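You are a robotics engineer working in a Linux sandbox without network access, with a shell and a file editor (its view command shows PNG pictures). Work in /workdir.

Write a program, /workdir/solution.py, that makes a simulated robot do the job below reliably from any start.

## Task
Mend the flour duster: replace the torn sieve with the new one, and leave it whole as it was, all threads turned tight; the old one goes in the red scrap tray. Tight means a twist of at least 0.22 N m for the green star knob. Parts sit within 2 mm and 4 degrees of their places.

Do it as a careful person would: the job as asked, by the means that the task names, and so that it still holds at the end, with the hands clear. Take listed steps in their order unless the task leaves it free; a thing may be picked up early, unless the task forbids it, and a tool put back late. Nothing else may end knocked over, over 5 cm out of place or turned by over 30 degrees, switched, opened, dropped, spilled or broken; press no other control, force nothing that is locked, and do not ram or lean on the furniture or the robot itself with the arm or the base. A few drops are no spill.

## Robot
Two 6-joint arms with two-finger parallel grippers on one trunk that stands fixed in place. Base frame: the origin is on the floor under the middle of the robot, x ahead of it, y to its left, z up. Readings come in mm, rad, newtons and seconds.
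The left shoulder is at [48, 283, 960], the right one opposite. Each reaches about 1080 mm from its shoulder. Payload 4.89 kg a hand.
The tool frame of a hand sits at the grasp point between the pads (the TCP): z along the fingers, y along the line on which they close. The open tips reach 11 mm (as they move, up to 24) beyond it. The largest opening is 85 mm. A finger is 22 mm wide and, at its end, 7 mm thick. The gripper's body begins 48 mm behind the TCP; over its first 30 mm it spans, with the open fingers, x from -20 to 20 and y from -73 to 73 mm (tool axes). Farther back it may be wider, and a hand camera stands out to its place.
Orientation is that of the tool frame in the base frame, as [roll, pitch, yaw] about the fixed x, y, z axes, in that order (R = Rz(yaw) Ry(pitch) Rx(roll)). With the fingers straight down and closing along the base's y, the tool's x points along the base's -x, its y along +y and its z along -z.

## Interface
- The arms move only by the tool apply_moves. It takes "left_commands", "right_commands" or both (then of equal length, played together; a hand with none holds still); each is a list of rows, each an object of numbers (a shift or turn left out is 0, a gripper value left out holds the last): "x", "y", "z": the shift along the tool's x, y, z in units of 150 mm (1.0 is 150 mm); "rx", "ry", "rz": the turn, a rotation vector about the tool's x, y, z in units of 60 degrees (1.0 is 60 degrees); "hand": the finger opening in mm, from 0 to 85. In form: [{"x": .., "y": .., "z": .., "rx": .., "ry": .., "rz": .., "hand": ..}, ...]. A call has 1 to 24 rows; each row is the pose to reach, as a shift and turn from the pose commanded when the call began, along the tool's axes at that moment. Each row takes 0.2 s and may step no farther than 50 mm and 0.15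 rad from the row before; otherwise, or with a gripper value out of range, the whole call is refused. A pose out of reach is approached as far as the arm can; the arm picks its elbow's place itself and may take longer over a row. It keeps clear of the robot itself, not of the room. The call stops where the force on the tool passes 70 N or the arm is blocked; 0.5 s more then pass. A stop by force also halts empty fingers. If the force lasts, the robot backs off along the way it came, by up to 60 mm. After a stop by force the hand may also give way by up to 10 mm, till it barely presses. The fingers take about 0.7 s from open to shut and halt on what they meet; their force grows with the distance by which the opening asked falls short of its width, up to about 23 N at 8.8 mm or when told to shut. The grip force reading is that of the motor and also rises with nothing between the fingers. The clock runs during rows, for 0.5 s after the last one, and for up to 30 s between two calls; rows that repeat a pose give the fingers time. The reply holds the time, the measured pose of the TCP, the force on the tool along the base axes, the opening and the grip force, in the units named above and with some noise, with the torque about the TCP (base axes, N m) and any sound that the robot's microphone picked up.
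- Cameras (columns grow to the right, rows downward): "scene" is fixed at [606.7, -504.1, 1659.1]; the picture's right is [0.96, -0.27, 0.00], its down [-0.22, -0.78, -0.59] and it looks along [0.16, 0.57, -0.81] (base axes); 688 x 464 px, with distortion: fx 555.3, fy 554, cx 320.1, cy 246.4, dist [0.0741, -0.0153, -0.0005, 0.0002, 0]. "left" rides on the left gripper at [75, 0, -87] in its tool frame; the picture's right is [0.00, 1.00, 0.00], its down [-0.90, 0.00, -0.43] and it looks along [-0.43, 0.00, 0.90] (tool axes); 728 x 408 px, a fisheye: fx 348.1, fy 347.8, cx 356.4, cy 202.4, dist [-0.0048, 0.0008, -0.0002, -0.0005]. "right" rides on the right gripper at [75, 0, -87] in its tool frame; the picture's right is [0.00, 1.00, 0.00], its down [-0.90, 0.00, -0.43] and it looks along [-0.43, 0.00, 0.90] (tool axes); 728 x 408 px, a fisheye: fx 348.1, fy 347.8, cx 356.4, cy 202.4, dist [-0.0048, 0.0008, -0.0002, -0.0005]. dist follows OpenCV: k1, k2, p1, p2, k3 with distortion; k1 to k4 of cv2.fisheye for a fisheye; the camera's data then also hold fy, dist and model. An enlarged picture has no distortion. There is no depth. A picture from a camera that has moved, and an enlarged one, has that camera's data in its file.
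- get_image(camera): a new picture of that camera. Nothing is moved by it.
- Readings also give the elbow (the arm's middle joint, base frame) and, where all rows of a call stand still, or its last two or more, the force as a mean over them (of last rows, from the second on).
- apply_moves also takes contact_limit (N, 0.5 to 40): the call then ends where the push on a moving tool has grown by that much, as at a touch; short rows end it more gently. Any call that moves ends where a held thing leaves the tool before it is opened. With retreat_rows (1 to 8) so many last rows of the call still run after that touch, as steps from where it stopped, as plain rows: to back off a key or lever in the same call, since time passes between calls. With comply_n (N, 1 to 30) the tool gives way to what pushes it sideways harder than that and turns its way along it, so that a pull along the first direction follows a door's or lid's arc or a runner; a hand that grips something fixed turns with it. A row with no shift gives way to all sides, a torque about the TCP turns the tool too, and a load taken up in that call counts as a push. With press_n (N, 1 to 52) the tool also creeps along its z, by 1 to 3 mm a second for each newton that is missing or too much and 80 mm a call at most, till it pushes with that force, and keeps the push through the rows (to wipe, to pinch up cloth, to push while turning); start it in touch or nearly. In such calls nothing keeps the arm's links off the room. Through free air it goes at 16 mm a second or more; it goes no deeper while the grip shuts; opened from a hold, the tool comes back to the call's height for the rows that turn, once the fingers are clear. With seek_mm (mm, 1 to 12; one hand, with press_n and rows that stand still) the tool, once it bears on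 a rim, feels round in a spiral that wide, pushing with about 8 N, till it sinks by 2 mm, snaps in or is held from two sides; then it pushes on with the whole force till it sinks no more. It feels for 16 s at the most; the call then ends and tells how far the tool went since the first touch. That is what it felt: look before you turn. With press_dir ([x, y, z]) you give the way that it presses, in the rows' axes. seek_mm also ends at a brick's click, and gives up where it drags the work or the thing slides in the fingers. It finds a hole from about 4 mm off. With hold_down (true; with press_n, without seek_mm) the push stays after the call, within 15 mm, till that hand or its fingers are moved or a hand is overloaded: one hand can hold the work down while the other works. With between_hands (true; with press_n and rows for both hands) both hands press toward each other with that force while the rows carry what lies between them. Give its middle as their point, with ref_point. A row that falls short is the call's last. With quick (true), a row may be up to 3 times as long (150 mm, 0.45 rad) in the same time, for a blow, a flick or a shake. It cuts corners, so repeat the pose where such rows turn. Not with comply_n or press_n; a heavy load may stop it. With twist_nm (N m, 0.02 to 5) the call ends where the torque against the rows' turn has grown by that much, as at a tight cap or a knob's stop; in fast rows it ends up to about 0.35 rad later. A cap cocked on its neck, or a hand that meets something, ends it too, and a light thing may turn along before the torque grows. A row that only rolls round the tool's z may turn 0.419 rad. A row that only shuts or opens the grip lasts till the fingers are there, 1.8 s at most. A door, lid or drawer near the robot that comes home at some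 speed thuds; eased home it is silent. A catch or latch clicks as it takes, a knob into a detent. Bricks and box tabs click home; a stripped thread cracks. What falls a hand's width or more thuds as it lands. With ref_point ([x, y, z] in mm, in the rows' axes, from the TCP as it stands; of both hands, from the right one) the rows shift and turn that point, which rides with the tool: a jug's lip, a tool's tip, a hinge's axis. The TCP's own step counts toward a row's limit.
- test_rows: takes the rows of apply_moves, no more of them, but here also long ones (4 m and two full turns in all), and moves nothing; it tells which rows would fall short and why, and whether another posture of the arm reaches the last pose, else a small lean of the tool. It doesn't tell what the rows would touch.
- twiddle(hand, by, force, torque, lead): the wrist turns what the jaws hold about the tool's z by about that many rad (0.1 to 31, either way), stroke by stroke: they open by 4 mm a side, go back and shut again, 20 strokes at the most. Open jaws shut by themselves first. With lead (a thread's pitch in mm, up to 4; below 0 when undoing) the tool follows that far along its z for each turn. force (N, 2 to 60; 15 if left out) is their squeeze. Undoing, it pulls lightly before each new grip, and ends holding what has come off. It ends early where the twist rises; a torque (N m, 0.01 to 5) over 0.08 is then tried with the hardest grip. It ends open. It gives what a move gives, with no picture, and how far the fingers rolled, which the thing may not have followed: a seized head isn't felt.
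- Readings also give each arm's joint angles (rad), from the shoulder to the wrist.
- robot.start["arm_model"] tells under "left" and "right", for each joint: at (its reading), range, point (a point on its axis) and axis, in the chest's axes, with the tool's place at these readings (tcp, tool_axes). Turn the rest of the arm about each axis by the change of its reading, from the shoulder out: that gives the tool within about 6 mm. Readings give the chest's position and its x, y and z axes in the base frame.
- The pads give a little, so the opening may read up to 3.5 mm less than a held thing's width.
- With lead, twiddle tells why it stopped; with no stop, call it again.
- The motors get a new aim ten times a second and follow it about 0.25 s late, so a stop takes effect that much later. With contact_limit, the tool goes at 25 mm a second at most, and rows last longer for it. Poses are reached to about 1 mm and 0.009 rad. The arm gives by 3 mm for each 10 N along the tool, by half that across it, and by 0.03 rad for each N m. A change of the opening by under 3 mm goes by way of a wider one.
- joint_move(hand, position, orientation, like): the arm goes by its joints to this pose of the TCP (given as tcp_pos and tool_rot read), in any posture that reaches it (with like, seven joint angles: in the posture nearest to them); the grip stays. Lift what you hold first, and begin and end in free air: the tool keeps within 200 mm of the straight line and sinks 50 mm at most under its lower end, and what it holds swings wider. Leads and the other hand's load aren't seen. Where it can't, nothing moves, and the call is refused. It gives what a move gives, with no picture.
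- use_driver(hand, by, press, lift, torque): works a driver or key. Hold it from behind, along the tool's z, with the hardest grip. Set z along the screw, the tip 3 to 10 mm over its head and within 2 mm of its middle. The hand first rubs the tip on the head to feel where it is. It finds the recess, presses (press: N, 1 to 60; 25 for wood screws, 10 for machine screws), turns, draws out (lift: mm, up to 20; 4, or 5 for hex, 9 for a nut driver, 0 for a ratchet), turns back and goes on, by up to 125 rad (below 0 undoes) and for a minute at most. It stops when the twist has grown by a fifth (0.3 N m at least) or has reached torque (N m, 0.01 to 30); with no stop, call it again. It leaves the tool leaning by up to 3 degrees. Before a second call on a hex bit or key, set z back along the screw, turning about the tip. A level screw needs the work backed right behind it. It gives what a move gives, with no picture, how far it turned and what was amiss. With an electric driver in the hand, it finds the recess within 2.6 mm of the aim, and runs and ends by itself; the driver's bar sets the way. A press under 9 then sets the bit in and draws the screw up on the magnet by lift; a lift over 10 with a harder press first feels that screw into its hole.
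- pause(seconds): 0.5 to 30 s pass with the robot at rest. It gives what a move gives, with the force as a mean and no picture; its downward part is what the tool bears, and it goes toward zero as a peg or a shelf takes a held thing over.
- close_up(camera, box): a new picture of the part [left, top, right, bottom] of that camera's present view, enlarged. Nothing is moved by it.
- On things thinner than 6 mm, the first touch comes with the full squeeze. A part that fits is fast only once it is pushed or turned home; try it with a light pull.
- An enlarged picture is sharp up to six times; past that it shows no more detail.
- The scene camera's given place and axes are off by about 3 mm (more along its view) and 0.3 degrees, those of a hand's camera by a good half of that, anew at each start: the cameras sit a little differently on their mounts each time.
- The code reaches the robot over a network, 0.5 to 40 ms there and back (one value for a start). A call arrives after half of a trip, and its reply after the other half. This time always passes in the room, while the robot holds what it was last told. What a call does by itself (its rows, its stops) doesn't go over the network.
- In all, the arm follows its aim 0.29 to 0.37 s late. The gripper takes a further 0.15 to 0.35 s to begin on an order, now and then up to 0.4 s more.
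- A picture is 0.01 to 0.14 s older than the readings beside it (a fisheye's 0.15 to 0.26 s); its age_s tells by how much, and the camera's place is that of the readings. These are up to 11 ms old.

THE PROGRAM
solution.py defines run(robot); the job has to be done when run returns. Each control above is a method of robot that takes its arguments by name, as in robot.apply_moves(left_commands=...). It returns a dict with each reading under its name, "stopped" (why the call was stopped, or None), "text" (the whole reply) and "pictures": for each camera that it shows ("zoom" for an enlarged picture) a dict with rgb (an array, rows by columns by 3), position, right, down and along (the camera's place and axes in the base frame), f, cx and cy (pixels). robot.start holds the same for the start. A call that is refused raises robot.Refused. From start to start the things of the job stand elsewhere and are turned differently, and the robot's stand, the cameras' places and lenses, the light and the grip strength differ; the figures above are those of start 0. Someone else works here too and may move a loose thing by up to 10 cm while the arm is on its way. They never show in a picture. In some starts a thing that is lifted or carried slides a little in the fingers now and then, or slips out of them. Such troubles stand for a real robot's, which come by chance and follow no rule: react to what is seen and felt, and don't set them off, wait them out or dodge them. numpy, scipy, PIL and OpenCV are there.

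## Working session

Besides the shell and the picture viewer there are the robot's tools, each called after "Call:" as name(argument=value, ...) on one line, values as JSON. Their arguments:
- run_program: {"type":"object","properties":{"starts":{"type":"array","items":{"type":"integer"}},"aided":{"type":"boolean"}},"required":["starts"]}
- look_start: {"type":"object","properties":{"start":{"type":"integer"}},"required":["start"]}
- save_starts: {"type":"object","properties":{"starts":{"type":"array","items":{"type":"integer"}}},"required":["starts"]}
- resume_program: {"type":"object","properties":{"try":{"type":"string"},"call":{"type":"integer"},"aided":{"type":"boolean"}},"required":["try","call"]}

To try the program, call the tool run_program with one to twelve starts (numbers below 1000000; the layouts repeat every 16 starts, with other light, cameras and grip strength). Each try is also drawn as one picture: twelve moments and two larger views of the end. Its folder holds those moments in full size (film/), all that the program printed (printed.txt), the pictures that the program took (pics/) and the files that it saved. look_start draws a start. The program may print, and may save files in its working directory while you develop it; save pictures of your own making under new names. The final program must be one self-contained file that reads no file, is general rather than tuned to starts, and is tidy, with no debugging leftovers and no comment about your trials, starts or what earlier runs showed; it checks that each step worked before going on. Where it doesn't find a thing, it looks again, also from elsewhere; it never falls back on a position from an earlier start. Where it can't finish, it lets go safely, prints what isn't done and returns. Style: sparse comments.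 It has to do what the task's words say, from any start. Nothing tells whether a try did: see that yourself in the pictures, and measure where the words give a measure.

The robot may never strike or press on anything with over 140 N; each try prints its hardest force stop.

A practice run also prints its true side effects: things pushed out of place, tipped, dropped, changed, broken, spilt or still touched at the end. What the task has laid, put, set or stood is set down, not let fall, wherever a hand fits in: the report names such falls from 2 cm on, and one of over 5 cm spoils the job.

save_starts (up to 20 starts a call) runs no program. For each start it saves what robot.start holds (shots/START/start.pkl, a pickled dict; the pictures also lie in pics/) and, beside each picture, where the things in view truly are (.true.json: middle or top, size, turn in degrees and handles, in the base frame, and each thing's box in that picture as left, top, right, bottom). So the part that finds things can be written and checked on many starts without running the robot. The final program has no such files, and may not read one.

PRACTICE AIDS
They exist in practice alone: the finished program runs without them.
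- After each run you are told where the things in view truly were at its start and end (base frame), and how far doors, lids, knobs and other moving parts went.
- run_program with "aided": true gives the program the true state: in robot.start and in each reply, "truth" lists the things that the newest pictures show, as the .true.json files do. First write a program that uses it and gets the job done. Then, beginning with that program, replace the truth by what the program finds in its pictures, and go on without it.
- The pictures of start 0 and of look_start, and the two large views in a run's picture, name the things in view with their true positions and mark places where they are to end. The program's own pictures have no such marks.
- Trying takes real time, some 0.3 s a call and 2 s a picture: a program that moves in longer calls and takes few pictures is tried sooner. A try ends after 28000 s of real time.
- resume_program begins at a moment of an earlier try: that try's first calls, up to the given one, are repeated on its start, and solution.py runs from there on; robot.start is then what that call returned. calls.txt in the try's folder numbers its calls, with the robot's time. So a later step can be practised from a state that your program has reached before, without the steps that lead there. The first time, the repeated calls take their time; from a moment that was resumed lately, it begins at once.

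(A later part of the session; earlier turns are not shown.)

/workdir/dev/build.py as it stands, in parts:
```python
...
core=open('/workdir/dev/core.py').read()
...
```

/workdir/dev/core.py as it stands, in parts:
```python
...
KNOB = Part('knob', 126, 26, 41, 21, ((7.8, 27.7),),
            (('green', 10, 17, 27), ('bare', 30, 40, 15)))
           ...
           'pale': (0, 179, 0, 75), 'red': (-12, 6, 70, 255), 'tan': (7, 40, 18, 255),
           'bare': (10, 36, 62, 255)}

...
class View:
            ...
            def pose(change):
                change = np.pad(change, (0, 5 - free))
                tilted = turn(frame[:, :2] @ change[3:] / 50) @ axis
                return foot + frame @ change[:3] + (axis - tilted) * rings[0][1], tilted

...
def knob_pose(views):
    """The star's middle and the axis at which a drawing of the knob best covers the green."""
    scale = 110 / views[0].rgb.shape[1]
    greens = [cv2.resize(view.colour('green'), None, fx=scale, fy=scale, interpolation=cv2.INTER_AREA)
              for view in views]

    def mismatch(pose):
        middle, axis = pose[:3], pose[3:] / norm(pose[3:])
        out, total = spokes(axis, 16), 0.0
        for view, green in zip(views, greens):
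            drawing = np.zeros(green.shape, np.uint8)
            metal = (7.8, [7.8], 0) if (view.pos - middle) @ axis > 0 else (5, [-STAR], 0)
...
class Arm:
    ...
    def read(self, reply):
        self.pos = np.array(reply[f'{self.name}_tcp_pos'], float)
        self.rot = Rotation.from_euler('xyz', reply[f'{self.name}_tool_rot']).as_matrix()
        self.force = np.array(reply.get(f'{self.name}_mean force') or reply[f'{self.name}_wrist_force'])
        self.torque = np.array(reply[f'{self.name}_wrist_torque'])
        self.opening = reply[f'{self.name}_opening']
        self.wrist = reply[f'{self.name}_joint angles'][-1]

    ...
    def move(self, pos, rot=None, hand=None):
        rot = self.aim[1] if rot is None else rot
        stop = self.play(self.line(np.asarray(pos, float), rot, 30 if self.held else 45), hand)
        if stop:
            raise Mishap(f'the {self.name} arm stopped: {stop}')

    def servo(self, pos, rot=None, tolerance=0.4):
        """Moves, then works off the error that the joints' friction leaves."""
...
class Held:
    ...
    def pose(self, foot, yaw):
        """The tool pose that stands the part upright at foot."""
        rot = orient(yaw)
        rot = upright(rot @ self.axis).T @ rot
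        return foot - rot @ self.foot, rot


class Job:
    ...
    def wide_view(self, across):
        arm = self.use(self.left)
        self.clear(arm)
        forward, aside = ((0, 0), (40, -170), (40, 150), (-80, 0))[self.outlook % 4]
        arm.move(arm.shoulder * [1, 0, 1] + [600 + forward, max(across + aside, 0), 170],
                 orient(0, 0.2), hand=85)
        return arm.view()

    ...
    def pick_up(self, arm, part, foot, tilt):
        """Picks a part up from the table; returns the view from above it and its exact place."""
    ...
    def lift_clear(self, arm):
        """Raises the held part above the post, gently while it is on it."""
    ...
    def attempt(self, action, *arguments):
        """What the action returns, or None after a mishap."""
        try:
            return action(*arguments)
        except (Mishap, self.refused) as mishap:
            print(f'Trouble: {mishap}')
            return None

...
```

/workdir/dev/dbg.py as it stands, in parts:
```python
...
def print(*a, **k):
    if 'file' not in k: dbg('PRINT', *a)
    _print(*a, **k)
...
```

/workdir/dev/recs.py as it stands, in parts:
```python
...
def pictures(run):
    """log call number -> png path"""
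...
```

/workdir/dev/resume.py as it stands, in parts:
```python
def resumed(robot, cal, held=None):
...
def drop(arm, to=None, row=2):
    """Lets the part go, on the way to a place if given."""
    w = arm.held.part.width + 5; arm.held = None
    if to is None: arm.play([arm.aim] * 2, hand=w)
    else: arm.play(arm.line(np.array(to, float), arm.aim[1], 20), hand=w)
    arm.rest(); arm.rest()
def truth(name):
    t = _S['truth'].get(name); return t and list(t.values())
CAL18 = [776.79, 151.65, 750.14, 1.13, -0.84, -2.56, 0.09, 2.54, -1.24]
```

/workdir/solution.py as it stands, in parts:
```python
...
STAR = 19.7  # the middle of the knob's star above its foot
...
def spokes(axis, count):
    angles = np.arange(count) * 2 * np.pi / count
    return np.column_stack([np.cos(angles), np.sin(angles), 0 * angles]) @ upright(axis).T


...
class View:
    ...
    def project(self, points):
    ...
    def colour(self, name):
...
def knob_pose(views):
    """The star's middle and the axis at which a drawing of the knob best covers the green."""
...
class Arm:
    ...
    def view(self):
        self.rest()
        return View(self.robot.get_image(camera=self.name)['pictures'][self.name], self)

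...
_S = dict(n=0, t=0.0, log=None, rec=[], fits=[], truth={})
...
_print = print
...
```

```bash
cd /workdir && cat /tmp/t7.py; echo ------; cat dev/resume.py; echo -----; cat dev/e3.py; echo ----; cat dev/dbg.py; echo ----; cat dev/build.py
```

```text
import sys,re,pickle,time; sys.path[:0]=['/workdir','/workdir/dev']
import solution as S, numpy as np, cv2, recs
from solution import *
S._S['log']=sys.stdout
run='runs/022_start18'; r,p=recs.pictures(run); ns=sorted(p)[-3:]; S._print(ns,[p[n] for n in ns])
V=[recs.view(S,run,n) for n in ns]
for a,b in ((0,1),(0,2),(1,2)):
    t=time.time(); knob_pose([V[a],V[b]]); S._print(time.time()-t)
------

def resumed(robot, cal, held=None):
    start = dict(robot.pause(seconds=0.5)); start['pictures'] = {}
    for c in ('left', 'right'): start['pictures'][c] = robot.get_image(camera=c)['pictures'][c]
    robot.start = start
    job = Job(robot); job.active = job.left
    job.base, job.left.camera_fix = np.array(cal[:3]), np.array(cal[3:])
    job.rotor_angle = 0.0
    if held:
        arm = job.left
        arm.held = Held(held, arm, Fit(arm.pos - held.grip * UP, UP, 1)); job.gauge(arm)
    return job
def drop(arm, to=None, row=2):
    """Lets the part go, on the way to a place if given."""
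    w = arm.held.part.width + 5; arm.held = None
    if to is None: arm.play([arm.aim] * 2, hand=w)
    else: arm.play(arm.line(np.array(to, float), arm.aim[1], 20), hand=w)
    arm.rest(); arm.rest()
def truth(name):
    t = _S['truth'].get(name); return t and list(t.values())
CAL18 = [776.79, 151.65, 750.14, 1.13, -0.84, -2.56, 0.09, 2.54, -1.24]
-----
PLAN = [((-130, 130, 170), (-120, 160, 170)), ((-120, 150, 170), None), ((-120, 150, 150), (-120, 150, 50)), ((-120, 150, 60), (-100, 130, 170)),
        ((1.5, 0, 170), None), ((0, 2.5, 170), None), ((0, 60, 170), (0, 0, 170)), ((0, 30, 170), None)]
def experiment(robot):
    job = resumed(robot, CAL18, KNOB); arm = job.left; name = 'green star knob'
    for at, to in PLAN:
        job.lift_clear(arm)
        arm.move(arm.held.pose(job.base + [at[0], at[1], 170], 0)[0]); arm.servo(*arm.held.pose(job.base + at, 0))
        drop(arm, to and arm.held.pose(job.base + to, 0)[0]); job.wide_view(130); _print('drop', at, to, truth(name))
        k = np.array(_S['truth'][name]['centre'], float)
        if _S['truth'][name]['tilt'] > 5 or (k[2] > 800 and norm((k - job.base)[:2]) > 3): break
        if k[2] > 800:
            job.reach_knob(); job.regrip_knob(0); arm.held = Held(KNOB, arm, Fit(job.base + 133 * UP, UP, 1))
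        else: job.pick_up(arm, KNOB, np.append(k[:2], 750), 0)
    for yaw in (0, 1.5, -1.5):
        arm.move(np.append(k[:2], max(k[2] + 80, 950 if norm((k - job.base)[:2]) < 150 else 0)), orient(yaw), hand=70); arm.close_up(k, 45)
----


# ---- development wrapper ----
import pickle, time, traceback
np.set_printoptions(precision=2, suppress=True, linewidth=200)
_S = dict(n=0, t=0.0, log=None, rec=[], fits=[], truth={})
def _fmt(a):
    if isinstance(a, (float, np.floating)): return '%.3f' % a
    if isinstance(a, Fit): return 'Fit(%s %s %.2f)' % (a.foot, a.axis, a.support)
    return str(a)
def dbg(*a):
    if _S['log']: print('[%d %.0f]' % (_S['n'], _S['t']), *map(_fmt, a), file=_S['log'], flush=True)
_print = print
def print(*a, **k):
    if 'file' not in k: dbg('PRINT', *a)
    _print(*a, **k)
class _Proxy:
    def __init__(s, robot): s._r = robot; s.start = robot.start; s.Refused = robot.Refused
    def __getattr__(s, name):
        f = getattr(s._r, name)
        def call(**k):
            r = f(**k); _S['n'] += 1; _S['t'] = r.get('t', _S['t'])
            slim = {a: b for a, b in r.items() if a != 'pictures'}
            slim['pictures'] = {c: {a: b for a, b in p.items() if a != 'rgb'} for c, p in (r.get('pictures') or {}).items()}
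            _S['rec'].append((_S['n'], name, k, slim))
            if name not in ('get_image', 'close_up'):
                extra = [l for l in r['text'].split('\n') if not l.startswith(('t:', 'left_', 'right_', 'chest', 'left joints', 'right joints'))]
                extra = [l for l in extra if 'force on the tool changed' not in l]
                if extra: dbg('   >>', name, extra)
            for t in r.get('truth') or []:
                old = _S['truth'].get(t['name']); new = {a: b for a, b in t.items() if a in ('centre', 'top', 'yaw', 'tilt', 'foot_top_z')}
                if old != new and 'tray' not in t['name']: dbg('      truth', t['name'], *new.values())
                _S['truth'][t['name']] = new
            return r
        return call
_vi = View.__init__
def _init(self, picture, arm):
    _vi(self, picture, arm); self.n = _S['n']
    _S['fits'].append(('view', _S['n'], arm.name, arm.pos, arm.rot, arm.opening, arm.camera_fix))
View.__init__ = _init
_vf = View.fit
def _fit(self, *a, **k):
    r = _vf(self, *a, **k); _S['fits'].append(('fit', self.n, a, k, tuple(r), list(self.screens))); return r
View.fit = _fit
_run = run
def run(robot):
    _S['log'] = open('log.txt', 'w'); t0 = time.time()
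    try: (globals().get('experiment') or _run)(_Proxy(robot))
    except Exception:
        dbg(traceback.format_exc()); _print(traceback.format_exc()[-600:])
    dbg('real time', time.time() - t0)
    pickle.dump(dict(rec=_S['rec'], fits=_S['fits']), open('rec.pkl', 'wb'))
----
import sys,re
core=open('/workdir/dev/core.py').read()
if sys.argv[1]=='dev':
    out=core+open('/workdir/dev/dbg.py').read()+''.join(open(f).read() for f in sys.argv[2:])
else:
    out=re.sub(r'^ *dbg\(.*\n','',core,flags=re.M)
compile(out,'solution.py','exec'); open('/workdir/solution.py','w').write(out)
```

```bash
cd /workdir && sed -n 420,800p dev/core.py
```

```text
    def play(self, poses, hand=None, **options):
        """Runs through the poses; returns why it stopped short, or None."""
        for first in range(0, len(poses), 24):
            (origin, axes), rows = self.aim, []
            for pos, rot in poses[first:first + 24]:
                values = np.append(axes.T @ (pos - origin) / 150, rotvec(axes.T @ rot) / (np.pi / 3))
                rows.append(dict(zip(('x', 'y', 'z', 'rx', 'ry', 'rz'), values.round(7).tolist())))
                if hand is not None:
                    rows[-1]['hand'] = hand
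            reply = self.robot.apply_moves(**{f'{self.name}_commands': rows}, **options)
            self.read(reply)
            self.aim = pos, rot
            stop = reply['stopped'] or ('out of reach' if 'out of reach' in reply['text'] else None)
            if stop and 'contact_limit' in options:
                self.aim = np.append(pos[:2], self.pos[2]), rot
            elif stop or 'press_n' in options:
                self.aim = self.pos, self.rot
            if stop:
                return stop
        return None

    def line(self, pos, rot, step, step_angle=0.14, ease=True):
        origin, axes = self.aim
        swing = rotvec(axes.T @ rot)
        count = int(max(1, np.ceil(norm(pos - origin) / step), np.ceil(norm(swing) / step_angle)))
        shares = np.arange(1, count + 1) / count
        if ease and count > 1:
            shares = np.append(shares - 0.5 / count, 1.0)
        return [(origin + share * (pos - origin), axes @ turn(share * swing)) for share in shares]

    def move(self, pos, rot=None, hand=None):
        rot = self.aim[1] if rot is None else rot
        stop = self.play(self.line(np.asarray(pos, float), rot, 30 if self.held else 45), hand)
        if stop:
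            raise Mishap(f'the {self.name} arm stopped: {stop}')

    def servo(self, pos, rot=None, tolerance=0.4):
        """Moves, then works off the error that the joints' friction leaves."""
        rot = self.aim[1] if rot is None else rot
        if norm(pos - self.aim[0]) > 1e-6 or norm(rotvec(rot @ self.aim[1].T)) > 1e-6:
            self.move(pos, rot)
        for _ in range(4):
            error, swing = pos - self.pos, rotvec(rot @ self.rot.T)
            if norm(error * [1, 1, 0.5]) < tolerance and norm(swing) < tolerance / 70:
                break
            self.aim = pos - 0.8 * error, turn(-0.8 * swing) @ rot
            self.move(pos, rot)

    def feel(self, height, limit=4, step=3):
        """Goes straight down or up to this height; returns whether it met something first."""
        pos, rot = self.aim
        stop = self.play(self.line(np.append(pos[:2], height), rot, step, ease=False), contact_limit=limit)
        if stop and 'force' not in stop:
            raise Mishap(f'the {self.name} arm stopped: {stop}')
        return bool(stop)

    def roll(self, angle, height=None, step=0.41, **options):
        """Turns about the tool's z, clockwise from above; returns why it stopped short, or None."""
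        pos, rot = self.aim
        shift = 0.0 if height is None else pos[2] - height
        count = int(max(1, np.ceil(abs(angle) / step)))
        return self.play([(pos + rot[:, 2] * shift * share, rot @ turn(UP * angle * share))
                          for share in np.arange(1, count + 1) / count], **options)

    def fingers(self, opening):
        self.play([self.aim], hand=opening)

    def rest(self):
        self.read(self.robot.pause(seconds=0.5))

    def view(self):
        self.rest()
        return View(self.robot.get_image(camera=self.name)['pictures'][self.name], self)

    def close_up(self, point, radius):
        self.rest()
        first = self.first_view
        pixel = first.project(first.tcp + first.tool @ self.rot.T @ (point - self.pos))
        eye = self.pos + self.rot @ first.tool.T @ (first.pos - first.tcp)
        half = radius / norm(point - eye) * first.focal[0]
        size = first.rgb.shape[1::-1]
        low, high = np.clip([pixel - half, pixel + half], 0, size).astype(int)
        if min(high - low) < 16:
            raise Mishap('the place to look at is out of view')
        reply = self.robot.close_up(camera=self.name, box=[*low.tolist(), *high.tolist()])
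        return View(reply['pictures']['zoom'], self)

    def holds(self):
        return self.held is not None and abs(self.opening - self.held.part.width) < 5

    def rise(self, height):
        if self.aim[0][2] < height - 1:
            self.move(np.append(self.aim[0][:2], height))


class Held:
    """A part in the fingers, with its foot and axis in the tool frame."""

    def __init__(self, part, arm, fit):
        self.part, self.arm = part, arm
        self.foot, self.axis = arm.rot.T @ (fit.foot - arm.pos), arm.rot.T @ fit.axis

    def place(self):
        return self.arm.pos + self.arm.rot @ self.foot

    def pose(self, foot, yaw):
        """The tool pose that stands the part upright at foot."""
        rot = orient(yaw)
        rot = upright(rot @ self.axis).T @ rot
        return foot - rot @ self.foot, rot


class Job:
    def __init__(self, robot):
        self.left, self.right = Arm(robot, 'left'), Arm(robot, 'right')
        self.active = self.right
        self.refused = robot.Refused
        self.base = None  # the post's axis, at the level of the mat
        self.table = None
        self.outlook = 0
        self.rotor_angle = None
        self.scrapped = False

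    # Looking

    def use(self, arm):
        """Makes way for this arm by drawing the other one back."""
        if arm is not self.active:
            self.withdraw(self.active)
            self.active = arm
        return arm

    def withdraw(self, arm):
        self.clear(arm)
        arm.move(arm.shoulder + [370, 0, 170], orient())

    def clear(self, arm):
        if self.base is not None:
            arm.rise(self.base[2] + POST_TOP + 50)
        if abs(arm.wrist) > 2.4:
            arm.roll(arm.wrist)

    def wide_view(self, across):
        arm = self.use(self.left)
        self.clear(arm)
        forward, aside = ((0, 0), (40, -170), (40, 150), (-80, 0))[self.outlook % 4]
        arm.move(arm.shoulder * [1, 0, 1] + [600 + forward, max(across + aside, 0), 170],
                 orient(0, 0.2), hand=85)
        return arm.view()

    def survey(self):
        self.table = Table(self.wide_view(self.base[1] - 20), self.base)
        return self.table

    def spot_knob(self, across):
        """Roughly where the knob is, from two views of the whole table."""
        arm, first = self.left, self.wide_view(across)
        rough = first.pos + np.multiply(*first.knob_sight())
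        aside = 110 if rough[1] > arm.pos[1] else -110
        arm.move([min(rough[0] - 90, 740), arm.pos[1] + aside, arm.pos[2]], orient(0, 0.15))
        return triangulate_knob(first, arm.view())

    def find_duster(self):
        self.calibrate(self.spot_knob(170) - (KNOB.seat + 22) * UP)
        return True

    def calibrate(self, base):
        """Finds the duster's axis and the left camera's own error from views all round."""
        arm, views = self.left, []
        rings = raised(KNOB.rings, KNOB.seat) + raised(COVER.rings[2:], COVER.seat)
        dbg('rough', base)
        for yaw, tilt, distance in ((0, 0, 110), (2.0, -0.3, 110), (0.9, 0.35, 80),
                                    (-0.9, -0.2, 80), (-2.1, -0.1, 110), (0, 0, 80)):
            rot = orient(yaw, tilt)
            pos = base + 120 * UP - rot @ [15, 0, distance + 10]
            if not arm.reaches(pos, tilt * np.cos(yaw - heading(pos - arm.shoulder))):
                continue
            arm.move(pos, rot)
            view = arm.close_up(base + 115 * UP, 80)
            fit = view.fit(rings, base, span=12, depth=12)
            dbg('cal', fit)
            if fit.support < 0.5:
                raise Mishap('the duster is not where its knob seemed to be')
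            views.append((view, [view.edges(fit.foot + height * UP, UP, radius, 0.9)[0]
                                 for radius, height in rings]))
            base = fit.foot

        def misses(guess):
            parts = [guess[3:] / [4, 4, 4, 8, 8, 8]]
            for view, edges in views:
                view.correct(guess[3:])
                parts += [view.misses(rays, guess[:3] + height * UP, UP, radius)
                          for rays, (radius, height) in zip(edges, rings)]
            return np.concatenate(parts)

        result = least_squares(misses, np.append(base, np.zeros(6)), loss='soft_l1', f_scale=0.2)
        dbg('calibrated', result.x, np.median(np.abs(result.fun)))
        if len(views) < 4 or np.median(np.abs(result.fun)) > 0.5:
            raise Mishap('the views of the duster disagree')
        self.base, arm.camera_fix = result.x[:3], result.x[3:]

    def sight_duster(self, view, top, places=((0, 0),), span=6):
        """Where the view shows the duster's axis, if top should be uppermost; None if it doesn't."""
        guises = [POST_RINGS]
        if top is KNOB:
            guises = [raised(COVER.rings[2:], COVER.seat)]
        elif top is COVER:
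            guises.append(POST_RINGS[:1] + raised(COVER.rings[::2], COVER.seat))
        held = self.active.held
        view.screens = [(held.place() + 10 * UP, held.part.radius + 4)] if held else []
        depth = 3 if self.active is self.right else 0  # only the left camera is calibrated
        fit = max((view.fit(rings, self.base + [x, y, 0], UP, span, depth)
                   for rings in guises for x, y in places), key=lambda fit: fit.support)
        dbg('sight', top and top.name, fit.foot - self.base, fit.support)
        return fit.foot if fit.support > 0.55 else None

    def sight_from(self, offset, rot, top, hand=None):
        """Looks at the duster from this offset, searching for it if it has been shifted."""
        arm = self.left
        for _ in range(2):
            arm.move(self.base + offset, rot, hand)
            view = arm.close_up(self.base + 105 * UP, 78)
            base = self.sight_duster(view, top)
            if base is not None:
                return view, base if norm(base - self.base) > (1.5 if arm.held else 0) else self.base
            arm.move(self.base + [-110 if arm.held else -70, 130 if arm.held else 0, 310], orient(0, 0.15))
            places = [(x, y) for x in range(-90, 91, 60) for y in range(-90, 91, 60)]
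            base = self.sight_duster(arm.close_up(self.base + 110 * UP, 190), top, places, 30)
            if base is None:
                break
            self.base = base
        raise Mishap('the duster is not to be seen')

    def inspect(self, top):
        """Looks into the duster from above; returns the view and whether top is on its seat."""
        self.clear(self.use(self.left))
        view, self.base = self.sight_from((POST_TOP + 58) * UP, orient(), top, hand=70)
        seat = self.base + top.seat * UP
        fit = view.fit(top.rings[:1] + top.rings[3:], seat, span=3)
        dbg('inspect', top.name, fit.foot - seat, fit.support)
        return view, bool(fit.support > 0.4 and norm(fit.foot - seat) < 1.8)

    def gauge(self, arm):
        """Measures the held part anew; returns how far it has slid in the fingers."""
        held = arm.held
        part, foot, axis = held.part, held.place(), arm.rot @ held.axis
        view = arm.close_up(foot + (part.rings[0][1] - 6) * axis, max(part.radius, 35) + 12)
        if not arm.holds():
            raise Mishap(f'the {part.name} has slipped out of the fingers')
        foot, axis = held.place(), arm.rot @ held.axis
        fit = view.fit(part.rings, foot, axis, span=4)
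        dbg('gauge', part.name, arm.rot.T @ (fit.foot - foot), fit.support)
        if fit.support < 0.55 or norm(fit.foot - foot) > 0.8:
            fit = max((view.fit(part.rings, foot - sunk * UP, axis, 8, depth=3, lean=part.radius > 50)
                       for sunk in range(-6, 28, 6)), key=lambda fit: fit.support)
            dbg('gauge again', arm.rot.T @ (fit.foot - foot), arm.rot.T @ fit.axis - held.axis, fit.support)
        if fit.support < 0.55:
            return np.inf
        arm.held = Held(part, arm, fit)
        return norm(fit.foot - foot)

    # Handling

    def grip_pose(self, part, foot, yaw, tilt):
        rot = orient(yaw, tilt)
        return foot + (part.grip - 18 + 8 * np.sin(tilt)) * UP - 18 * rot[:, 2], rot

    def grasp(self, arm, part, foot, yaw, tilt):
        """From above the part: comes down on it, shuts and measures how it lies in the fingers."""
        pos, rot = self.grip_pose(part, foot, yaw, tilt)
        arm.servo(pos + 22 * UP, rot, tolerance=1.0)
        if arm.feel(pos[2], step=4):
            raise Mishap(f'the fingers met something above the {part.name}')
        arm.servo(pos, tolerance=0.6)
        arm.fingers(0)
        dbg('grasp', part.name, arm.opening, arm.force)
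        if abs(arm.opening - part.width) > 3:
            raise Mishap(f'the fingers missed the {part.name}')
        fit = Fit(foot, UP, 1.0)
        if norm(foot[:2] - self.base[:2]) > 5:
            view = arm.close_up(foot + part.rings[0][1] * UP, max(part.radius, 35) + 8)
            fit = view.measure(part, foot, span=5)
            dbg('in hand', fit.foot - foot, fit.axis, fit.support)
        if fit.support < 0.4:
            raise Mishap(f'the {part.name} does not lie well in the fingers')
        arm.held = Held(part, arm, fit)

    def pick_up(self, arm, part, foot, tilt):
        """Picks a part up from the table; returns the view from above it and its exact place."""
        self.use(arm)
        yaw = heading(foot - arm.shoulder) if tilt else 0.0
        if norm(foot - self.base) < 158:
            yaw = np.clip(heading(self.base - foot), -2.3, 2.3)
        pos, rot = self.grip_pose(part, foot, yaw, tilt)
        arm.move(self.gate(arm, pos, self.base[2] + POST_TOP + 70), rot, hand=part.width + 22)
        arm.move(pos + 62 * UP)
        view = arm.close_up(foot + 15 * UP, part.radius + 28)
        fit = view.measure(part, foot, span=14)
        dbg('hover', part.name, fit.foot, fit.foot - foot, fit.support)
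        if fit.support < 0.55:
            raise Mishap(f'the {part.name} is not where it was')
        self.grasp(arm, part, fit.foot, yaw, tilt)
        return view, fit.foot

    def gate(self, arm, pos, height):
        """A point at this height, clear of the duster, from which pos is reached in a line."""
        away = (pos - self.base) * [1, 1, 0]
        gate = np.append((self.base + away * min(1, 185 / norm(away)))[:2], height)
        while not arm.reaches(gate, 0.0) and not arm.reaches(gate, self.lean_of(arm, gate)):
            gate[:2] += 5 * (arm.shoulder - gate)[:2] / norm((arm.shoulder - gate)[:2])
        return gate

    def lean_of(self, arm, pos):
        outward = (pos - arm.shoulder)[:2]
        return np.arcsin(arm.aim[1][:2, 2] @ outward / norm(outward))

    def lift_clear(self, arm):
        """Raises the held part above the post, gently while it is on it."""
        height = self.base[2] + POST_TOP + CLEARANCE + arm.pos[2] - arm.held.place()[2]
        if norm((arm.held.place() - self.base)[:2]) < 15:
            for _ in range(3):
                if not arm.feel(height, limit=12, step=5):
                    return height
                dbg('lift stop', arm.pos, arm.force)
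                arm.servo(arm.aim[0] + (self.base - arm.held.place()) * [1, 1, 0])
            raise Mishap(f'the {arm.held.part.name} does not come off the post')
        arm.rise(arm.pos[2] + 30)
        arm.move(self.gate(arm, arm.aim[0], height))
        return height

    def set_down(self, arm, spot):
        """Carries the held part to spot and lets go once it rests there."""
        part = arm.held.part
        height = self.lift_clear(arm)
        leaning = arm.held.axis[2] > -0.999
        yaw = heading(spot - arm.shoulder) if leaning else heading(-arm.aim[1][:, 0])
        pos, rot = arm.held.pose(spot, yaw)
        arm.move(self.gate(arm, pos, height), rot)
        arm.move(pos + 55 * UP)
        self.gauge(arm)
        pos, rot = arm.held.pose(spot, yaw)
        arm.servo(pos + 45 * UP, rot, tolerance=1.5)
        touched = arm.feel(pos[2] + 8, step=5) or arm.feel(pos[2] - 14, step=2)
        gap = arm.held.place()[2] - spot[2]
        dbg('set down', part.name, spot, touched, gap, arm.force)
        if touched and gap > 9:
            gap = 0 if self.gauge(arm) == np.inf else arm.held.place()[2] - spot[2]
        if not touched or gap > 9:
            self.table.taken |= norm(self.table.grid - spot) < 110
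            raise Mishap(f'the {part.name} found no level place to rest')
        self.release(arm)

    def release(self, arm):
        opening, arm.held = arm.held.part.width + 18, None
        arm.fingers(opening)
        arm.rise(arm.aim[0][2] + 45)

    def parking(self, part, arms=None):
        wish = self.base + PARKING.get(part, [-130, -130, 0])
        return self.table.free_spot(part, wish, arms or [self.left], max(part.radius + 14, 50))

    def slide_on(self, arm, yaw, depth):
        """Lowers the held part over the post till its foot is depth above the mat."""
        part = arm.held.part
        pos, rot = arm.held.pose(self.base + (POST_TOP + 3 - (14 if part is ROTOR else 0)) * UP, yaw)
        goal = arm.held.pose(self.base + depth * UP, yaw)[0]
        arm.servo(np.append(pos[:2], arm.aim[0][2]), rot, tolerance=0.8)
        if arm.feel(pos[2], step=5):
            raise Mishap(f'the {part.name} met something above the post')
        arm.servo(pos, rot, tolerance=0.3)
        dbg('start', arm.held.place() - self.base)
        down = (rot.T @ -UP).tolist()
        circle = spokes(UP, 9)[np.arange(14) % 9] * np.minimum(np.arange(14), 4)[:, None] * 0.55
        for attempt in range(6):
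            touched = arm.feel(goal[2] - 11, limit=5, step=2.5)
            dbg('slide', part.name, attempt, touched, arm.held.place() - self.base, arm.force)
            if not touched:
                raise Mishap(f'the {part.name} has not met its seat')
            # Below the post's shoulder nothing catches; a gap there is a slide in the fingers.
            if arm.pos[2] - goal[2] < (11 if attempt and part is not KNOB else 2.5):
                return
```

```bash
cd /workdir && sed -n 800,1121p dev/core.py
```

```text
                return
            middle = np.append(goal[:2], arm.pos[2])
            if attempt < 3:
                arm.play([(middle + aside, rot) for aside in [*circle, 0]], press_n=6, press_dir=down)
            elif attempt < 5:
                arm.play([arm.aim] * 3, press_n=8, seek_mm=4, press_dir=down)
            dbg('wiggled', arm.held.place() - self.base, arm.force)
            arm.servo(np.append(goal[:2], arm.pos[2] + 2), rot)
        raise Mishap(f'the {part.name} does not go onto the post')

    def bring_over(self, part, foot, under):
        """Fetches a part from the table and holds it over the post; returns the hand's yaw."""
        arm = self.left
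        _, tilt = self.choose([arm], lambda _: [foot + 95 * UP], 0.55)
        view, foot = self.pick_up(arm, part, foot, tilt)
        yaw = 0.0
        if part is ROTOR:
            third = 2 * np.pi / 3
            yaw = heading(-arm.rot[:, 0]) + self.rotor_angle - view.rotor_angle(foot)
            yaw = (yaw + third / 2) % third - third / 2
            dbg('rotor yaw', yaw)
        if arm.held.axis[2] > -np.cos(0.27):
            self.set_down(arm, self.parking(part))
            return None
        self.lift_clear(arm)
        over = (POST_TOP + CLEARANCE) * UP
        aside = np.array([0, 150, 0])
        if foot[1] < self.base[1] and arm.reaches(self.base - aside + over + 50 * UP, 0.0):
            aside = -aside
        self.base = self.sight_from(*arm.held.pose(over + aside, yaw), under)[1]
        arm.move(*arm.held.pose(self.base + over, yaw))
        if self.gauge(arm) > 8 or arm.held.axis[2] > -np.cos(0.3):
            raise Mishap(f'the {part.name} has slid in the fingers')
        return yaw

    def choose(self, arms, points, limit):
        """The arm that reaches all its points with the least lean, and that lean."""
        for tilt in np.arange(0, limit + 0.01, 0.05):
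            for arm in arms:
                if arm.reaches(np.array(points(arm)), tilt).all():
                    return arm, tilt
        raise Mishap('no arm reaches that far')

    def recover(self):
        """Sets down what is still held, opens the fingers and lifts the hand."""
        arm = self.active
        self.outlook += 1
        arm.rest()
        for _ in range(2):
            if arm.holds():
                self.attempt(lambda: self.set_down(arm, self.parking(arm.held.part, [arm])))
        if arm.holds():
            arm.feel(self.base[2] + 10, step=5)
        arm.held = None
        arm.fingers(min(max(arm.opening + 16, 40), 85))
        self.clear(arm)

    # The knob's thread

    def regrip_knob(self, wrist):
        """Opens, rolls the wrist to about this angle by whole lobes and shuts on the knob again."""
        arm, lobe = self.left, 2 * np.pi / 7
        grip = self.base + (KNOB.seat + KNOB.grip + 4) * UP
        if arm.opening < 52:
            arm.fingers(56)
        arm.roll(lobe * np.round((arm.wrist - wrist) / lobe), grip[2])
        arm.servo(grip, orient(heading(-arm.aim[1][:, 0])), tolerance=1.0)
        arm.fingers(0)
        if abs(arm.opening - KNOB.width) > 3:
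            raise Mishap('the fingers missed the knob')

    def reach_knob(self):
        """Brings the open fingers round the knob; returns False if it is not on the post."""
        arm = self.left
        view, _ = self.inspect(KNOB)
        if view.sample(view.colour('green'), self.base + 156 * UP + 14 * spokes(UP, 24)[None], 0.0).mean() < 0.5:
            return False
        arm.servo(self.base + (KNOB.seat + KNOB.grip + 30) * UP, tolerance=1.0)
        if arm.feel(self.base[2] + KNOB.seat + KNOB.grip + 4, step=5):
            raise Mishap('the fingers met something above the knob')
        return True

    def stand_knob(self):
        """Finds the knob wherever it has fallen and stands it up on the mat; returns its foot."""
        arm, laid = self.left, None
        spot = self.survey().free_spot(KNOB, self.base + PARKING[KNOB], [arm], 85)
        middle = self.spot_knob(self.base[1])
        for _ in range(7):
            views = []
            for yaw in (-0.8, 0.8) if self.outlook % 2 else (0.5, -1.1):
                rot = orient(heading(middle - arm.shoulder) + yaw, 0.25)
                rise = max(self.base[2] + POST_TOP + 60 - middle[2], 110)
                arm.move(middle + rot[:, 2] * rise / rot[2, 2], rot, hand=85)
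                views.append(arm.close_up(middle, 75))
            middle, axis = knob_pose(views)
            if axis[2] > 0.95 and middle[2] < self.base[2] + 30 and norm(middle - self.base) > 150:
                return middle - STAR * UP
            self.turn_knob(middle, axis, spot, laid is not None and norm(middle - laid) < 40)
            middle = laid = spot + STAR * UP
        raise Mishap('the knob does not stay upright')

    def turn_knob(self, middle, axis, spot, roomy):
        """Lays the knob down at spot, turned toward upright as far as the hand can lean."""
        arm = self.left
        yaw, before, after = heading(axis), 0.0, 0.62
        if abs(axis[2]) > 0.85:
            yaw, after = heading(self.base - middle), 0.0
            if axis[2] < 0 and roomy:
                yaw = heading(middle - arm.shoulder) + 2.5 * np.sign(middle[1] - self.base[1])
                before, after = -0.75, 0.62
        top = self.base[2] + POST_TOP + 60
        arm.move(np.append(middle[:2], top), orient(), hand=60)
        wrist = (arm.wrist + yaw + np.pi) % (2 * np.pi) - np.pi
        arm.roll(arm.wrist - np.clip(wrist, -2.95, 2.95))
        yaw = heading(-arm.aim[1][:, 0])
        rot = orient(yaw, before)
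        tip = middle - (11 if axis[2] > -0.85 else 4.5) * UP
        pos = tip - rot @ [-11 if before else 0, 0, 21]
        arm.servo(pos + 42 * UP, rot, tolerance=1.0)
        if arm.feel(pos[2], step=4) and arm.pos[2] > pos[2] + 5:
            raise Mishap('the fingers met something beside the knob')
        arm.fingers(0)
        dbg('turn knob', yaw, before, after, arm.pos - pos, arm.opening, arm.force)
        if abs(arm.opening - KNOB.width) > 3.5:
            raise Mishap('the fingers missed the knob')
        offset = arm.rot.T @ (middle - arm.pos)
        height = top if norm((middle - spot)[:2]) > 40 else arm.pos[2] + 70
        arm.rise(height)
        arm.move(arm.aim[0], orient(yaw))
        arm.roll(arm.wrist)
        rot = orient(heading(spot - arm.shoulder), after)
        pos = spot + STAR * UP - rot @ offset
        arm.move(np.append(pos[:2], height), rot)
        arm.move(pos + 35 * UP)
        touched = arm.feel(pos[2] + 8, step=5) or arm.feel(pos[2] - 25, step=2)
        dbg('laid', touched, arm.pos - pos, arm.force, arm.opening)
        arm.fingers(60)
        arm.move(arm.aim[0] - 35 * rot[:, 2])
        self.clear(arm)

    def unscrew(self):
        arm = self.left
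        self.survey()
        spot = self.parking(KNOB)
        if not self.reach_knob():
            return self.stand_knob() is not None
        for _ in range(14):
            self.regrip_knob(-STROKE / 2)
            stop = arm.roll(-STROKE, arm.aim[0][2] + STROKE * LEAD)
            if stop:
                raise Mishap(f'the knob does not turn: {stop}')
            height = arm.pos[2]
            pos, rot = arm.aim
            arm.play([(pos + 3.5 * UP, rot)] * 4)
            dbg('pull', arm.pos[2] - height, arm.force, arm.opening, arm.pos - self.base)
            if arm.pos[2] - height > 1.8 and arm.force[2] > -1.5 and not arm.feel(height + 16, limit=4, step=2):
                arm.roll(arm.wrist)
                foot = self.base + (KNOB.seat + 8 + arm.pos[2] - height) * UP
                arm.held = Held(KNOB, arm, Fit(foot, UP, 1.0))
                self.set_down(arm, spot)
                return True
        raise Mishap('the knob does not come off its thread')

    def turn_against(self, torque, angle, **options):
        """Turns the knob clockwise; returns whether it resisted with this torque."""
        stop = self.left.roll(angle, twist_nm=torque, **options)
        dbg('turn', torque, stop and stop[:20], self.left.wrist, self.left.torque, self.left.force, self.left.opening)
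        if stop and 'torque' not in stop:
            raise Mishap(f'the knob does not turn: {stop}')
        return bool(stop)

    def screw_on(self):
        arm = self.left
        foot = None if self.outlook else self.survey().find(KNOB)
        if foot is None and not self.reach_knob():
            foot = self.stand_knob()
        if foot is not None:
            if self.bring_over(KNOB, foot, COVER) is None:
                return False
            self.slide_on(arm, 0.0, KNOB.seat + 8)
            arm.roll(arm.wrist + STROKE / 2, press_n=4)  # backward, to find the thread's start
            arm.held = None
        for stroke in range(14):
            self.regrip_knob(STROKE / 2)
            feed = dict(height=arm.aim[0][2] - STROKE * LEAD) if stroke % 4 else dict(press_n=4)
            if self.turn_against(SNUG, STROKE, **feed):
                break
        else:
            raise Mishap('the knob does not take on its thread')
        arm.fingers(56)
        if not self.inspect(KNOB)[1]:
            self.unscrew()
            raise Mishap('the knob has jammed above its seat')
        return True

    def tighten(self):
        arm = self.left
        if not self.reach_knob():
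            raise Mishap('the knob is not on the post')
        self.regrip_knob(0.5)
        if not self.turn_against(TIGHT, 0.96, step=0.04):
            raise Mishap('the knob does not draw tight')
        arm.roll(0.16, step=0.04)  # the arm springs back at the stop
        dbg('tight', arm.wrist, arm.torque, arm.opening)
        arm.fingers(56)
        return self.inspect(KNOB)[1]

    # The other parts

    def take_off(self, part):
        self.survey()
        spot = self.parking(part)
        view, seated = self.inspect(part)
        if not seated:
            self.seek(part)
            return True
        seat = self.base + part.seat * UP
        if part is ROTOR and self.rotor_angle is None:
            self.rotor_angle = view.rotor_angle(seat)
            dbg('rotor angle', np.degrees(self.rotor_angle))
        self.left.fingers(part.width + 20)
        self.grasp(self.left, part, seat, 0.0, 0.0)
        self.set_down(self.left, spot)
        return True

    def seek(self, part):
        foot = self.survey().find(part)
        if foot is None:
            raise Mishap(f'the {part.name} is not to be seen')
        return foot

    def scrap(self):
        """Takes the torn sieve to the tray, by way of the mat if one arm does not reach both."""
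        floor, along = self.survey().tray()
        foot = self.table.find(TORN)
        if foot is not None and (np.abs((foot - floor) @ np.column_stack([along, np.cross(UP, along)])) < [42, 20]).all():
            return True
        on_post = not self.scrapped and self.inspect(TORN)[1]
        if on_post:
            foot = self.base + TORN.seat * UP
        elif foot is None:
            raise Mishap('the torn sieve is not to be seen')
        source = foot + (POST_TOP + CLEARANCE - TORN.seat + TORN.grip if on_post else 95) * UP

        def goal(arm):
            return floor + along * np.clip((arm.shoulder - floor) @ along, -18, 18)

        arms = [self.left, self.right]
        try:
            arm, tilt = self.choose(arms, lambda arm: [source, goal(arm) + 85 * UP], 0.45)
            spot = goal(arm)
        except Mishap:
            finisher, _ = self.choose(arms, lambda arm: [goal(arm) + 85 * UP], 0.45)
            arm, tilt = self.choose(arms, lambda _: [source], 0.45)
            spot = self.parking(TORN, [arm, finisher])
        dbg('scrap', arm.name, tilt, spot)
        if on_post:
            yaw = heading(foot - arm.shoulder) if tilt else 0.0
            pos, rot = self.grip_pose(TORN, foot, yaw, tilt)
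            self.use(arm).move(pos + 100 * UP, rot, hand=TORN.width + 20)
            if self.sight_duster(arm.close_up(self.base + 105 * UP, 78), TORN) is None:
                raise Mishap('the duster is not where it was')
            self.grasp(arm, TORN, foot, yaw, tilt)
        else:
            self.pick_up(arm, TORN, foot, tilt)
        self.set_down(arm, spot)
        self.scrapped = True
        return False

    def put_on(self, part, under):
        arm = self.left
        foot = self.survey().find(part)
        if foot is not None:
            yaw = self.bring_over(part, foot, under)
            if yaw is None:
                return False
            self.slide_on(arm, yaw, part.seat)
            self.release(arm)
        if not self.inspect(part)[1]:
            raise Mishap(f'the {part.name} is not on its seat')
        return True

    # Keeping at it

    def attempt(self, action, *arguments):
        """What the action returns, or None after a mishap."""
        try:
            return action(*arguments)
        except (Mishap, self.refused) as mishap:
            print(f'Trouble: {mishap}')
            return None

    def persist(self, step, *arguments):
        """Repeats a step till it reports that its goal is reached."""
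        self.outlook = 0
        for _ in range(ATTEMPTS):
            outcome = self.attempt(step, *arguments)
            if outcome:
                return True
            if outcome is None:
                self.attempt(self.recover)
        return False


def run(robot):
    job = Job(robot)
    steps = [('find the duster', job.find_duster),
             ('unscrew the knob', job.unscrew),
             ('take the cover off', job.take_off, COVER),
             ('take the rotor out', job.take_off, ROTOR),
             ('put the torn sieve in the tray', job.scrap),
             ('put the new sieve in', job.put_on, NEW, None),
             ('put the rotor back', job.put_on, ROTOR, NEW),
             ('put the cover back', job.put_on, COVER, ROTOR),
             ('screw the knob on', job.screw_on),
             ('tighten the knob', job.tighten),
             ('check that the torn sieve lies in the tray', job.scrap)]
    while steps and job.persist(*steps[0][1:]):
        dbg('DONE', steps[0][0])
        steps.pop(0)
    job.attempt(job.withdraw, job.active)
    print('Not done: ' + '; '.join(step[0] for step in steps) if steps else 'The duster is mended.')
```

```bash
cd /workdir && python dev/build.py dev && cat > /tmp/t8.py <<'E'
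import sys,re,pickle,time; sys.path[:0]=['/workdir','/workdir/dev']
import solution as S, numpy as np, cv2, recs
from solution import *
S._S['log']=sys.stdout
run='runs/022_start18'; r,p=recs.pictures(run); ns=sorted(p)[-3:]
V=[recs.view(S,run,n) for n in ns]
middle,axis=knob_pose([V[0],V[1]])
rows=[]
for v in V:
    S._print(v.rgb.shape, v.focal, v.pos)
    im=v.rgb.copy(); g=v.colour('green')
    out=spokes(axis,32)
    for radius,levels in ((10,[-STAR,0]),(19.4,[-7.7,7.7]),(7.8,[7.8])):
        pts=np.concatenate([middle+l*axis+radius*out for l in levels])
        cv2.polylines(im,[cv2.convexHull(v.project(pts).astype(np.int32))],True,(255,0,0),1)
    rows.append(np.vstack([cv2.resize(im,(450,450)),cv2.resize(np.dstack([g*255]*3).astype(np.uint8),(450,450))]))
cv2.imwrite('/tmp/k.png',np.hstack(rows)[...,::-1])
E
python /tmp/t8.py
```

```text
[0 0] knob pose [651.65 255.06 770.37] [-0.03 -1.   -0.04] 0.276 [np.float64(0.28), np.float64(0.3), np.float64(0.3), np.float64(0.31), np.float64(0.34), np.float64(0.34)]
(728, 728, 3) [1404.7 1404.7] [575.94 263.31 939.05]
(728, 728, 3) [1413.2 1413.2] [645.04 184.12 940.44]
(728, 728, 3) [1424.4 1424.4] [646.37 337.43 940.76]
```

View /tmp/k.png

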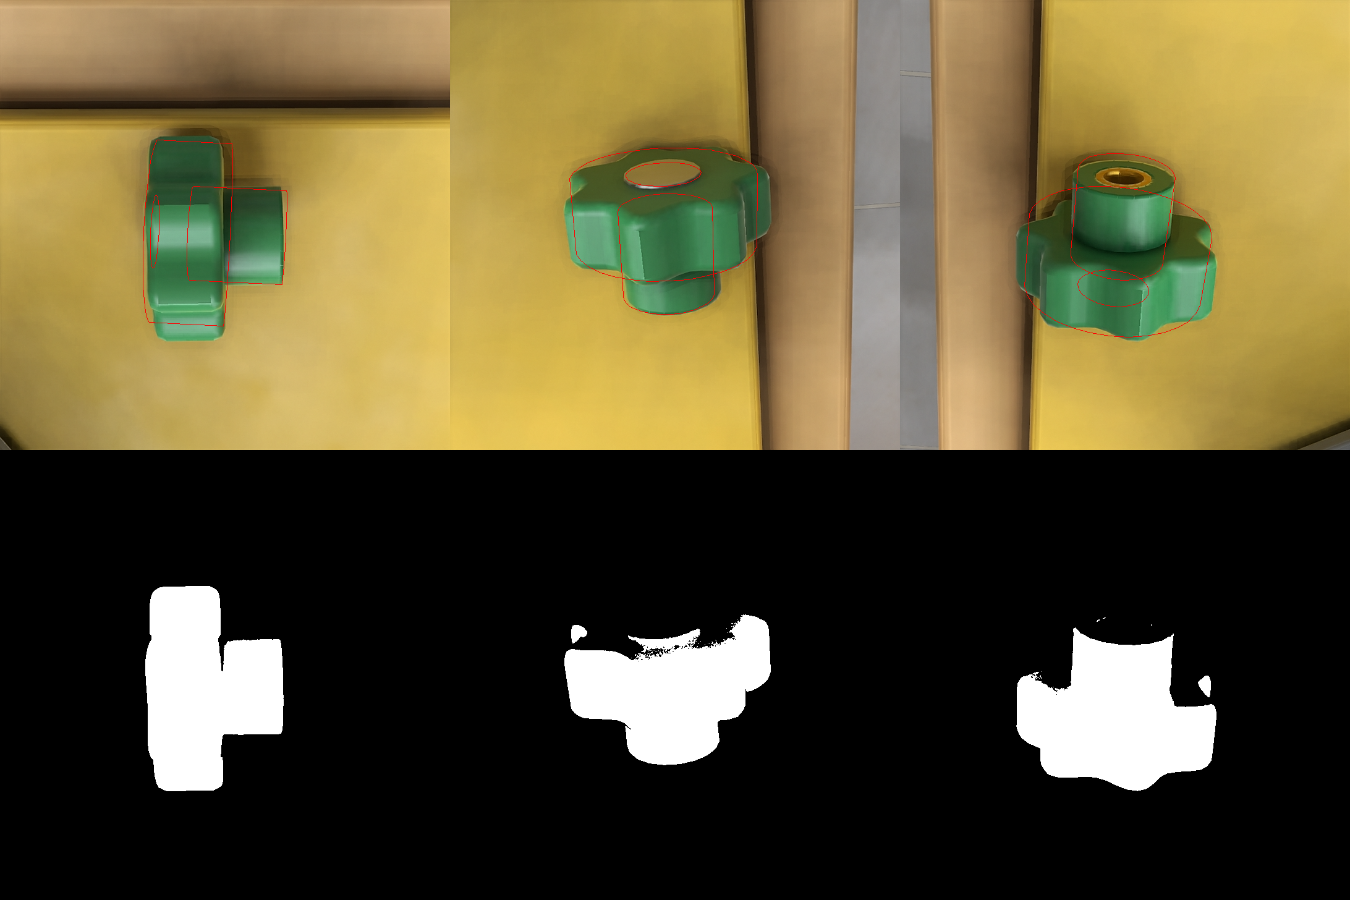

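```bash
cd /workdir && cat >> /tmp/t8.py <<'E'
for v in V[1:]:
    hsv=cv2.cvtColor(v.rgb,cv2.COLOR_RGB2HSV)
    S._print(np.bincount(hsv[...,0].ravel())[18:80])
E
python /tmp/t8.py | tail -8; grep -h " mat " runs/019*/log.txt runs/020*/log.txt | awk '{print $4}' | sort -n | uniq -c
```

```text
(728, 728, 3) [1413.2 1413.2] [645.04 184.12 940.44]
(728, 728, 3) [1424.4 1424.4] [646.37 337.43 940.76]
[ 28467    738   2952   7078  49185 239750    788    343    248    242    219    192    302    189    181    223    287    835   1650   1732   1190   1155
   1132    856    785   1183   1738   1876    856    603    475    484    462    408    383    423    356    345    395    467    432    590    582    732
    910   1346   1783   1912   2716   5989   8972   7049   5798   2812    257     37      0      6      0      0      8      0]
[ 27786   1782   6637  10261  87134 206398   1039    395    317    236    176    165   1302    161    177    370    638   1179   1131   1158   1194   1348
    951    663    655    626    512    526    334    393    417    441    440    472    483    521    552    491    614    579    596    775    800   1044
   1387   1335   1667   2365   3315   4719  11025   8342   7614   3807    788      5      1      2      0      0      0      0]
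     10 21.000
     64 22.000
     36 23.000
     10 24.000
     28 25.000
     22 26.000
      3 27.000
      1 29.000
      2 30.000
```

```bash
cd /workdir && python - <<'E'
s=open('dev/core.py').read()
s=s.replace("""           'bare': (10, 36, 62, 255)}""","""           'bare': (10, 36, 62, 255), 'greenish': (35, 92, 40, 255)}""")
s=s.replace("greens = [cv2.resize(view.colour('green'), None,","greens = [cv2.resize(view.colour('greenish'), None,")
open('dev/core.py','w').write(s)
E
python dev/build.py dev && python /tmp/t7.py
```

```text
[21, 24, 27] ['runs/022_start18/pics/355_zoom.png', 'runs/022_start18/pics/359_zoom.png', 'runs/022_start18/pics/362_zoom.png']
[0 0] knob pose [651.7  255.02 770.63] [-0.02 -1.   -0.04] 0.134 [np.float64(0.15), np.float64(0.15), np.float64(0.16), np.float64(0.18), np.float64(0.2), np.float64(0.23)]
1.035954475402832
[0 0] knob pose [652.53 253.25 770.92] [-0.01 -0.99  0.1 ] 0.117 [np.float64(0.12), np.float64(0.13), np.float64(0.15), np.float64(0.16), np.float64(0.19), np.float64(0.19)]
0.6629605293273926
[0 0] knob pose [651.7  254.47 771.55] [ 0.01 -1.   -0.06] 0.143 [np.float64(0.15), np.float64(0.17), np.float64(0.19), np.float64(0.27), np.float64(0.29), np.float64(0.3)]
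0.6885960102081299
```

```bash
cd /workdir && cat > dev/e4.py <<'E'
def experiment(robot):
    job = resumed(robot, CAL18, KNOB); arm = job.left; name = 'green star knob'
    def fall(at, to):
        job.lift_clear(arm)
        arm.move(arm.held.pose(job.base + [at[0], at[1], 170], 0)[0]); arm.servo(*arm.held.pose(job.base + at, 0))
        drop(arm, to and arm.held.pose(job.base + to, 0)[0]); job.wide_view(130); print('drop', at, to, truth(name))
    def stand():
        for _ in range(3):
            foot = job.attempt(job.stand_knob)
            if foot is not None: break
            job.attempt(job.recover)
        job.wide_view(130); print('stood', foot, truth(name)); return foot
    fall((-130, 130, 170), (-120, 160, 170))
    foot = stand()
    job.pick_up(arm, KNOB, foot, 0)
    fall((0, 30, 170), None)
    foot = stand()
    job.pick_up(arm, KNOB, foot, 0)
    fall((-60, 60, 170), (0, 50, 170))
    foot = stand()
E
python dev/build.py dev dev/resume.py dev/e4.py
```

```text
(no output)
```

Call:
resume_program(try="020_start18", call=291, aided=true)

```text
start 18: the program ran to its end; ended at 677 s after 199 calls; force stops 0; side effects: none; picture: runs/023_start18/film.png
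truly, at the start (base frame, mm): flour duster middle [772.0, 149.0, 821.0], turned -59.0 degrees; new sieve middle [672.0, -56.0, 759.0], turned -120.0 degrees; duster cover middle [776.0, 152.0, 863.0], turned -59.0 degrees; green star knob middle [776.0, 152.0, 889.0], turned -59.0 degrees; red scrap tray top [878.0, -131.0, 753.0], turned -90.0 degrees; yellow parts board middle [797.0, 89.0, 745.0], turned -90.0 degrees
truly, at the end (base frame, mm): flour duster middle [772.0, 149.0, 821.0], turned -59.0 degrees; duster cover middle [777.0, 152.0, 863.0], turned -59.0 degrees; green star knob middle [685.0, 338.0, 763.0], turned 54.0 degrees; torn sieve middle [883.0, -151.0, 763.0], turned -80.0 degrees; red scrap tray top [878.0, -131.0, 753.0], turned -90.0 degrees; yellow parts board middle [797.0, 89.0, 745.0], turned -90.0 degrees
drop (-130, 130, 170) (-120, 160, 170) [[652.0, 271.0, 766.0], 75.0, 46, [737.0, 795.0]]
stood [742.81 337.01 750.63] [[742.0, 337.0, 763.0], 150.0, 0, [750.0, 777.0]]
drop (0, 30, 170) None [[777.0, 182.0, 874.0], 156.0, 16, [853.0, 894.0]]
stood [720.61 317.93 750.9 ] [[720.0, 318.0, 763.0], -122.0, 0, [750.0, 777.0]]
drop (-60, 60, 170) (0, 50, 170) [[713.0, 227.0, 763.0], -154.0, 180, [750.0, 777.0]]
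stood [685.05 337.71 750.67] [[685.0, 338.0, 763.0], 54.0, 0, [750.0, 777.0]]
```

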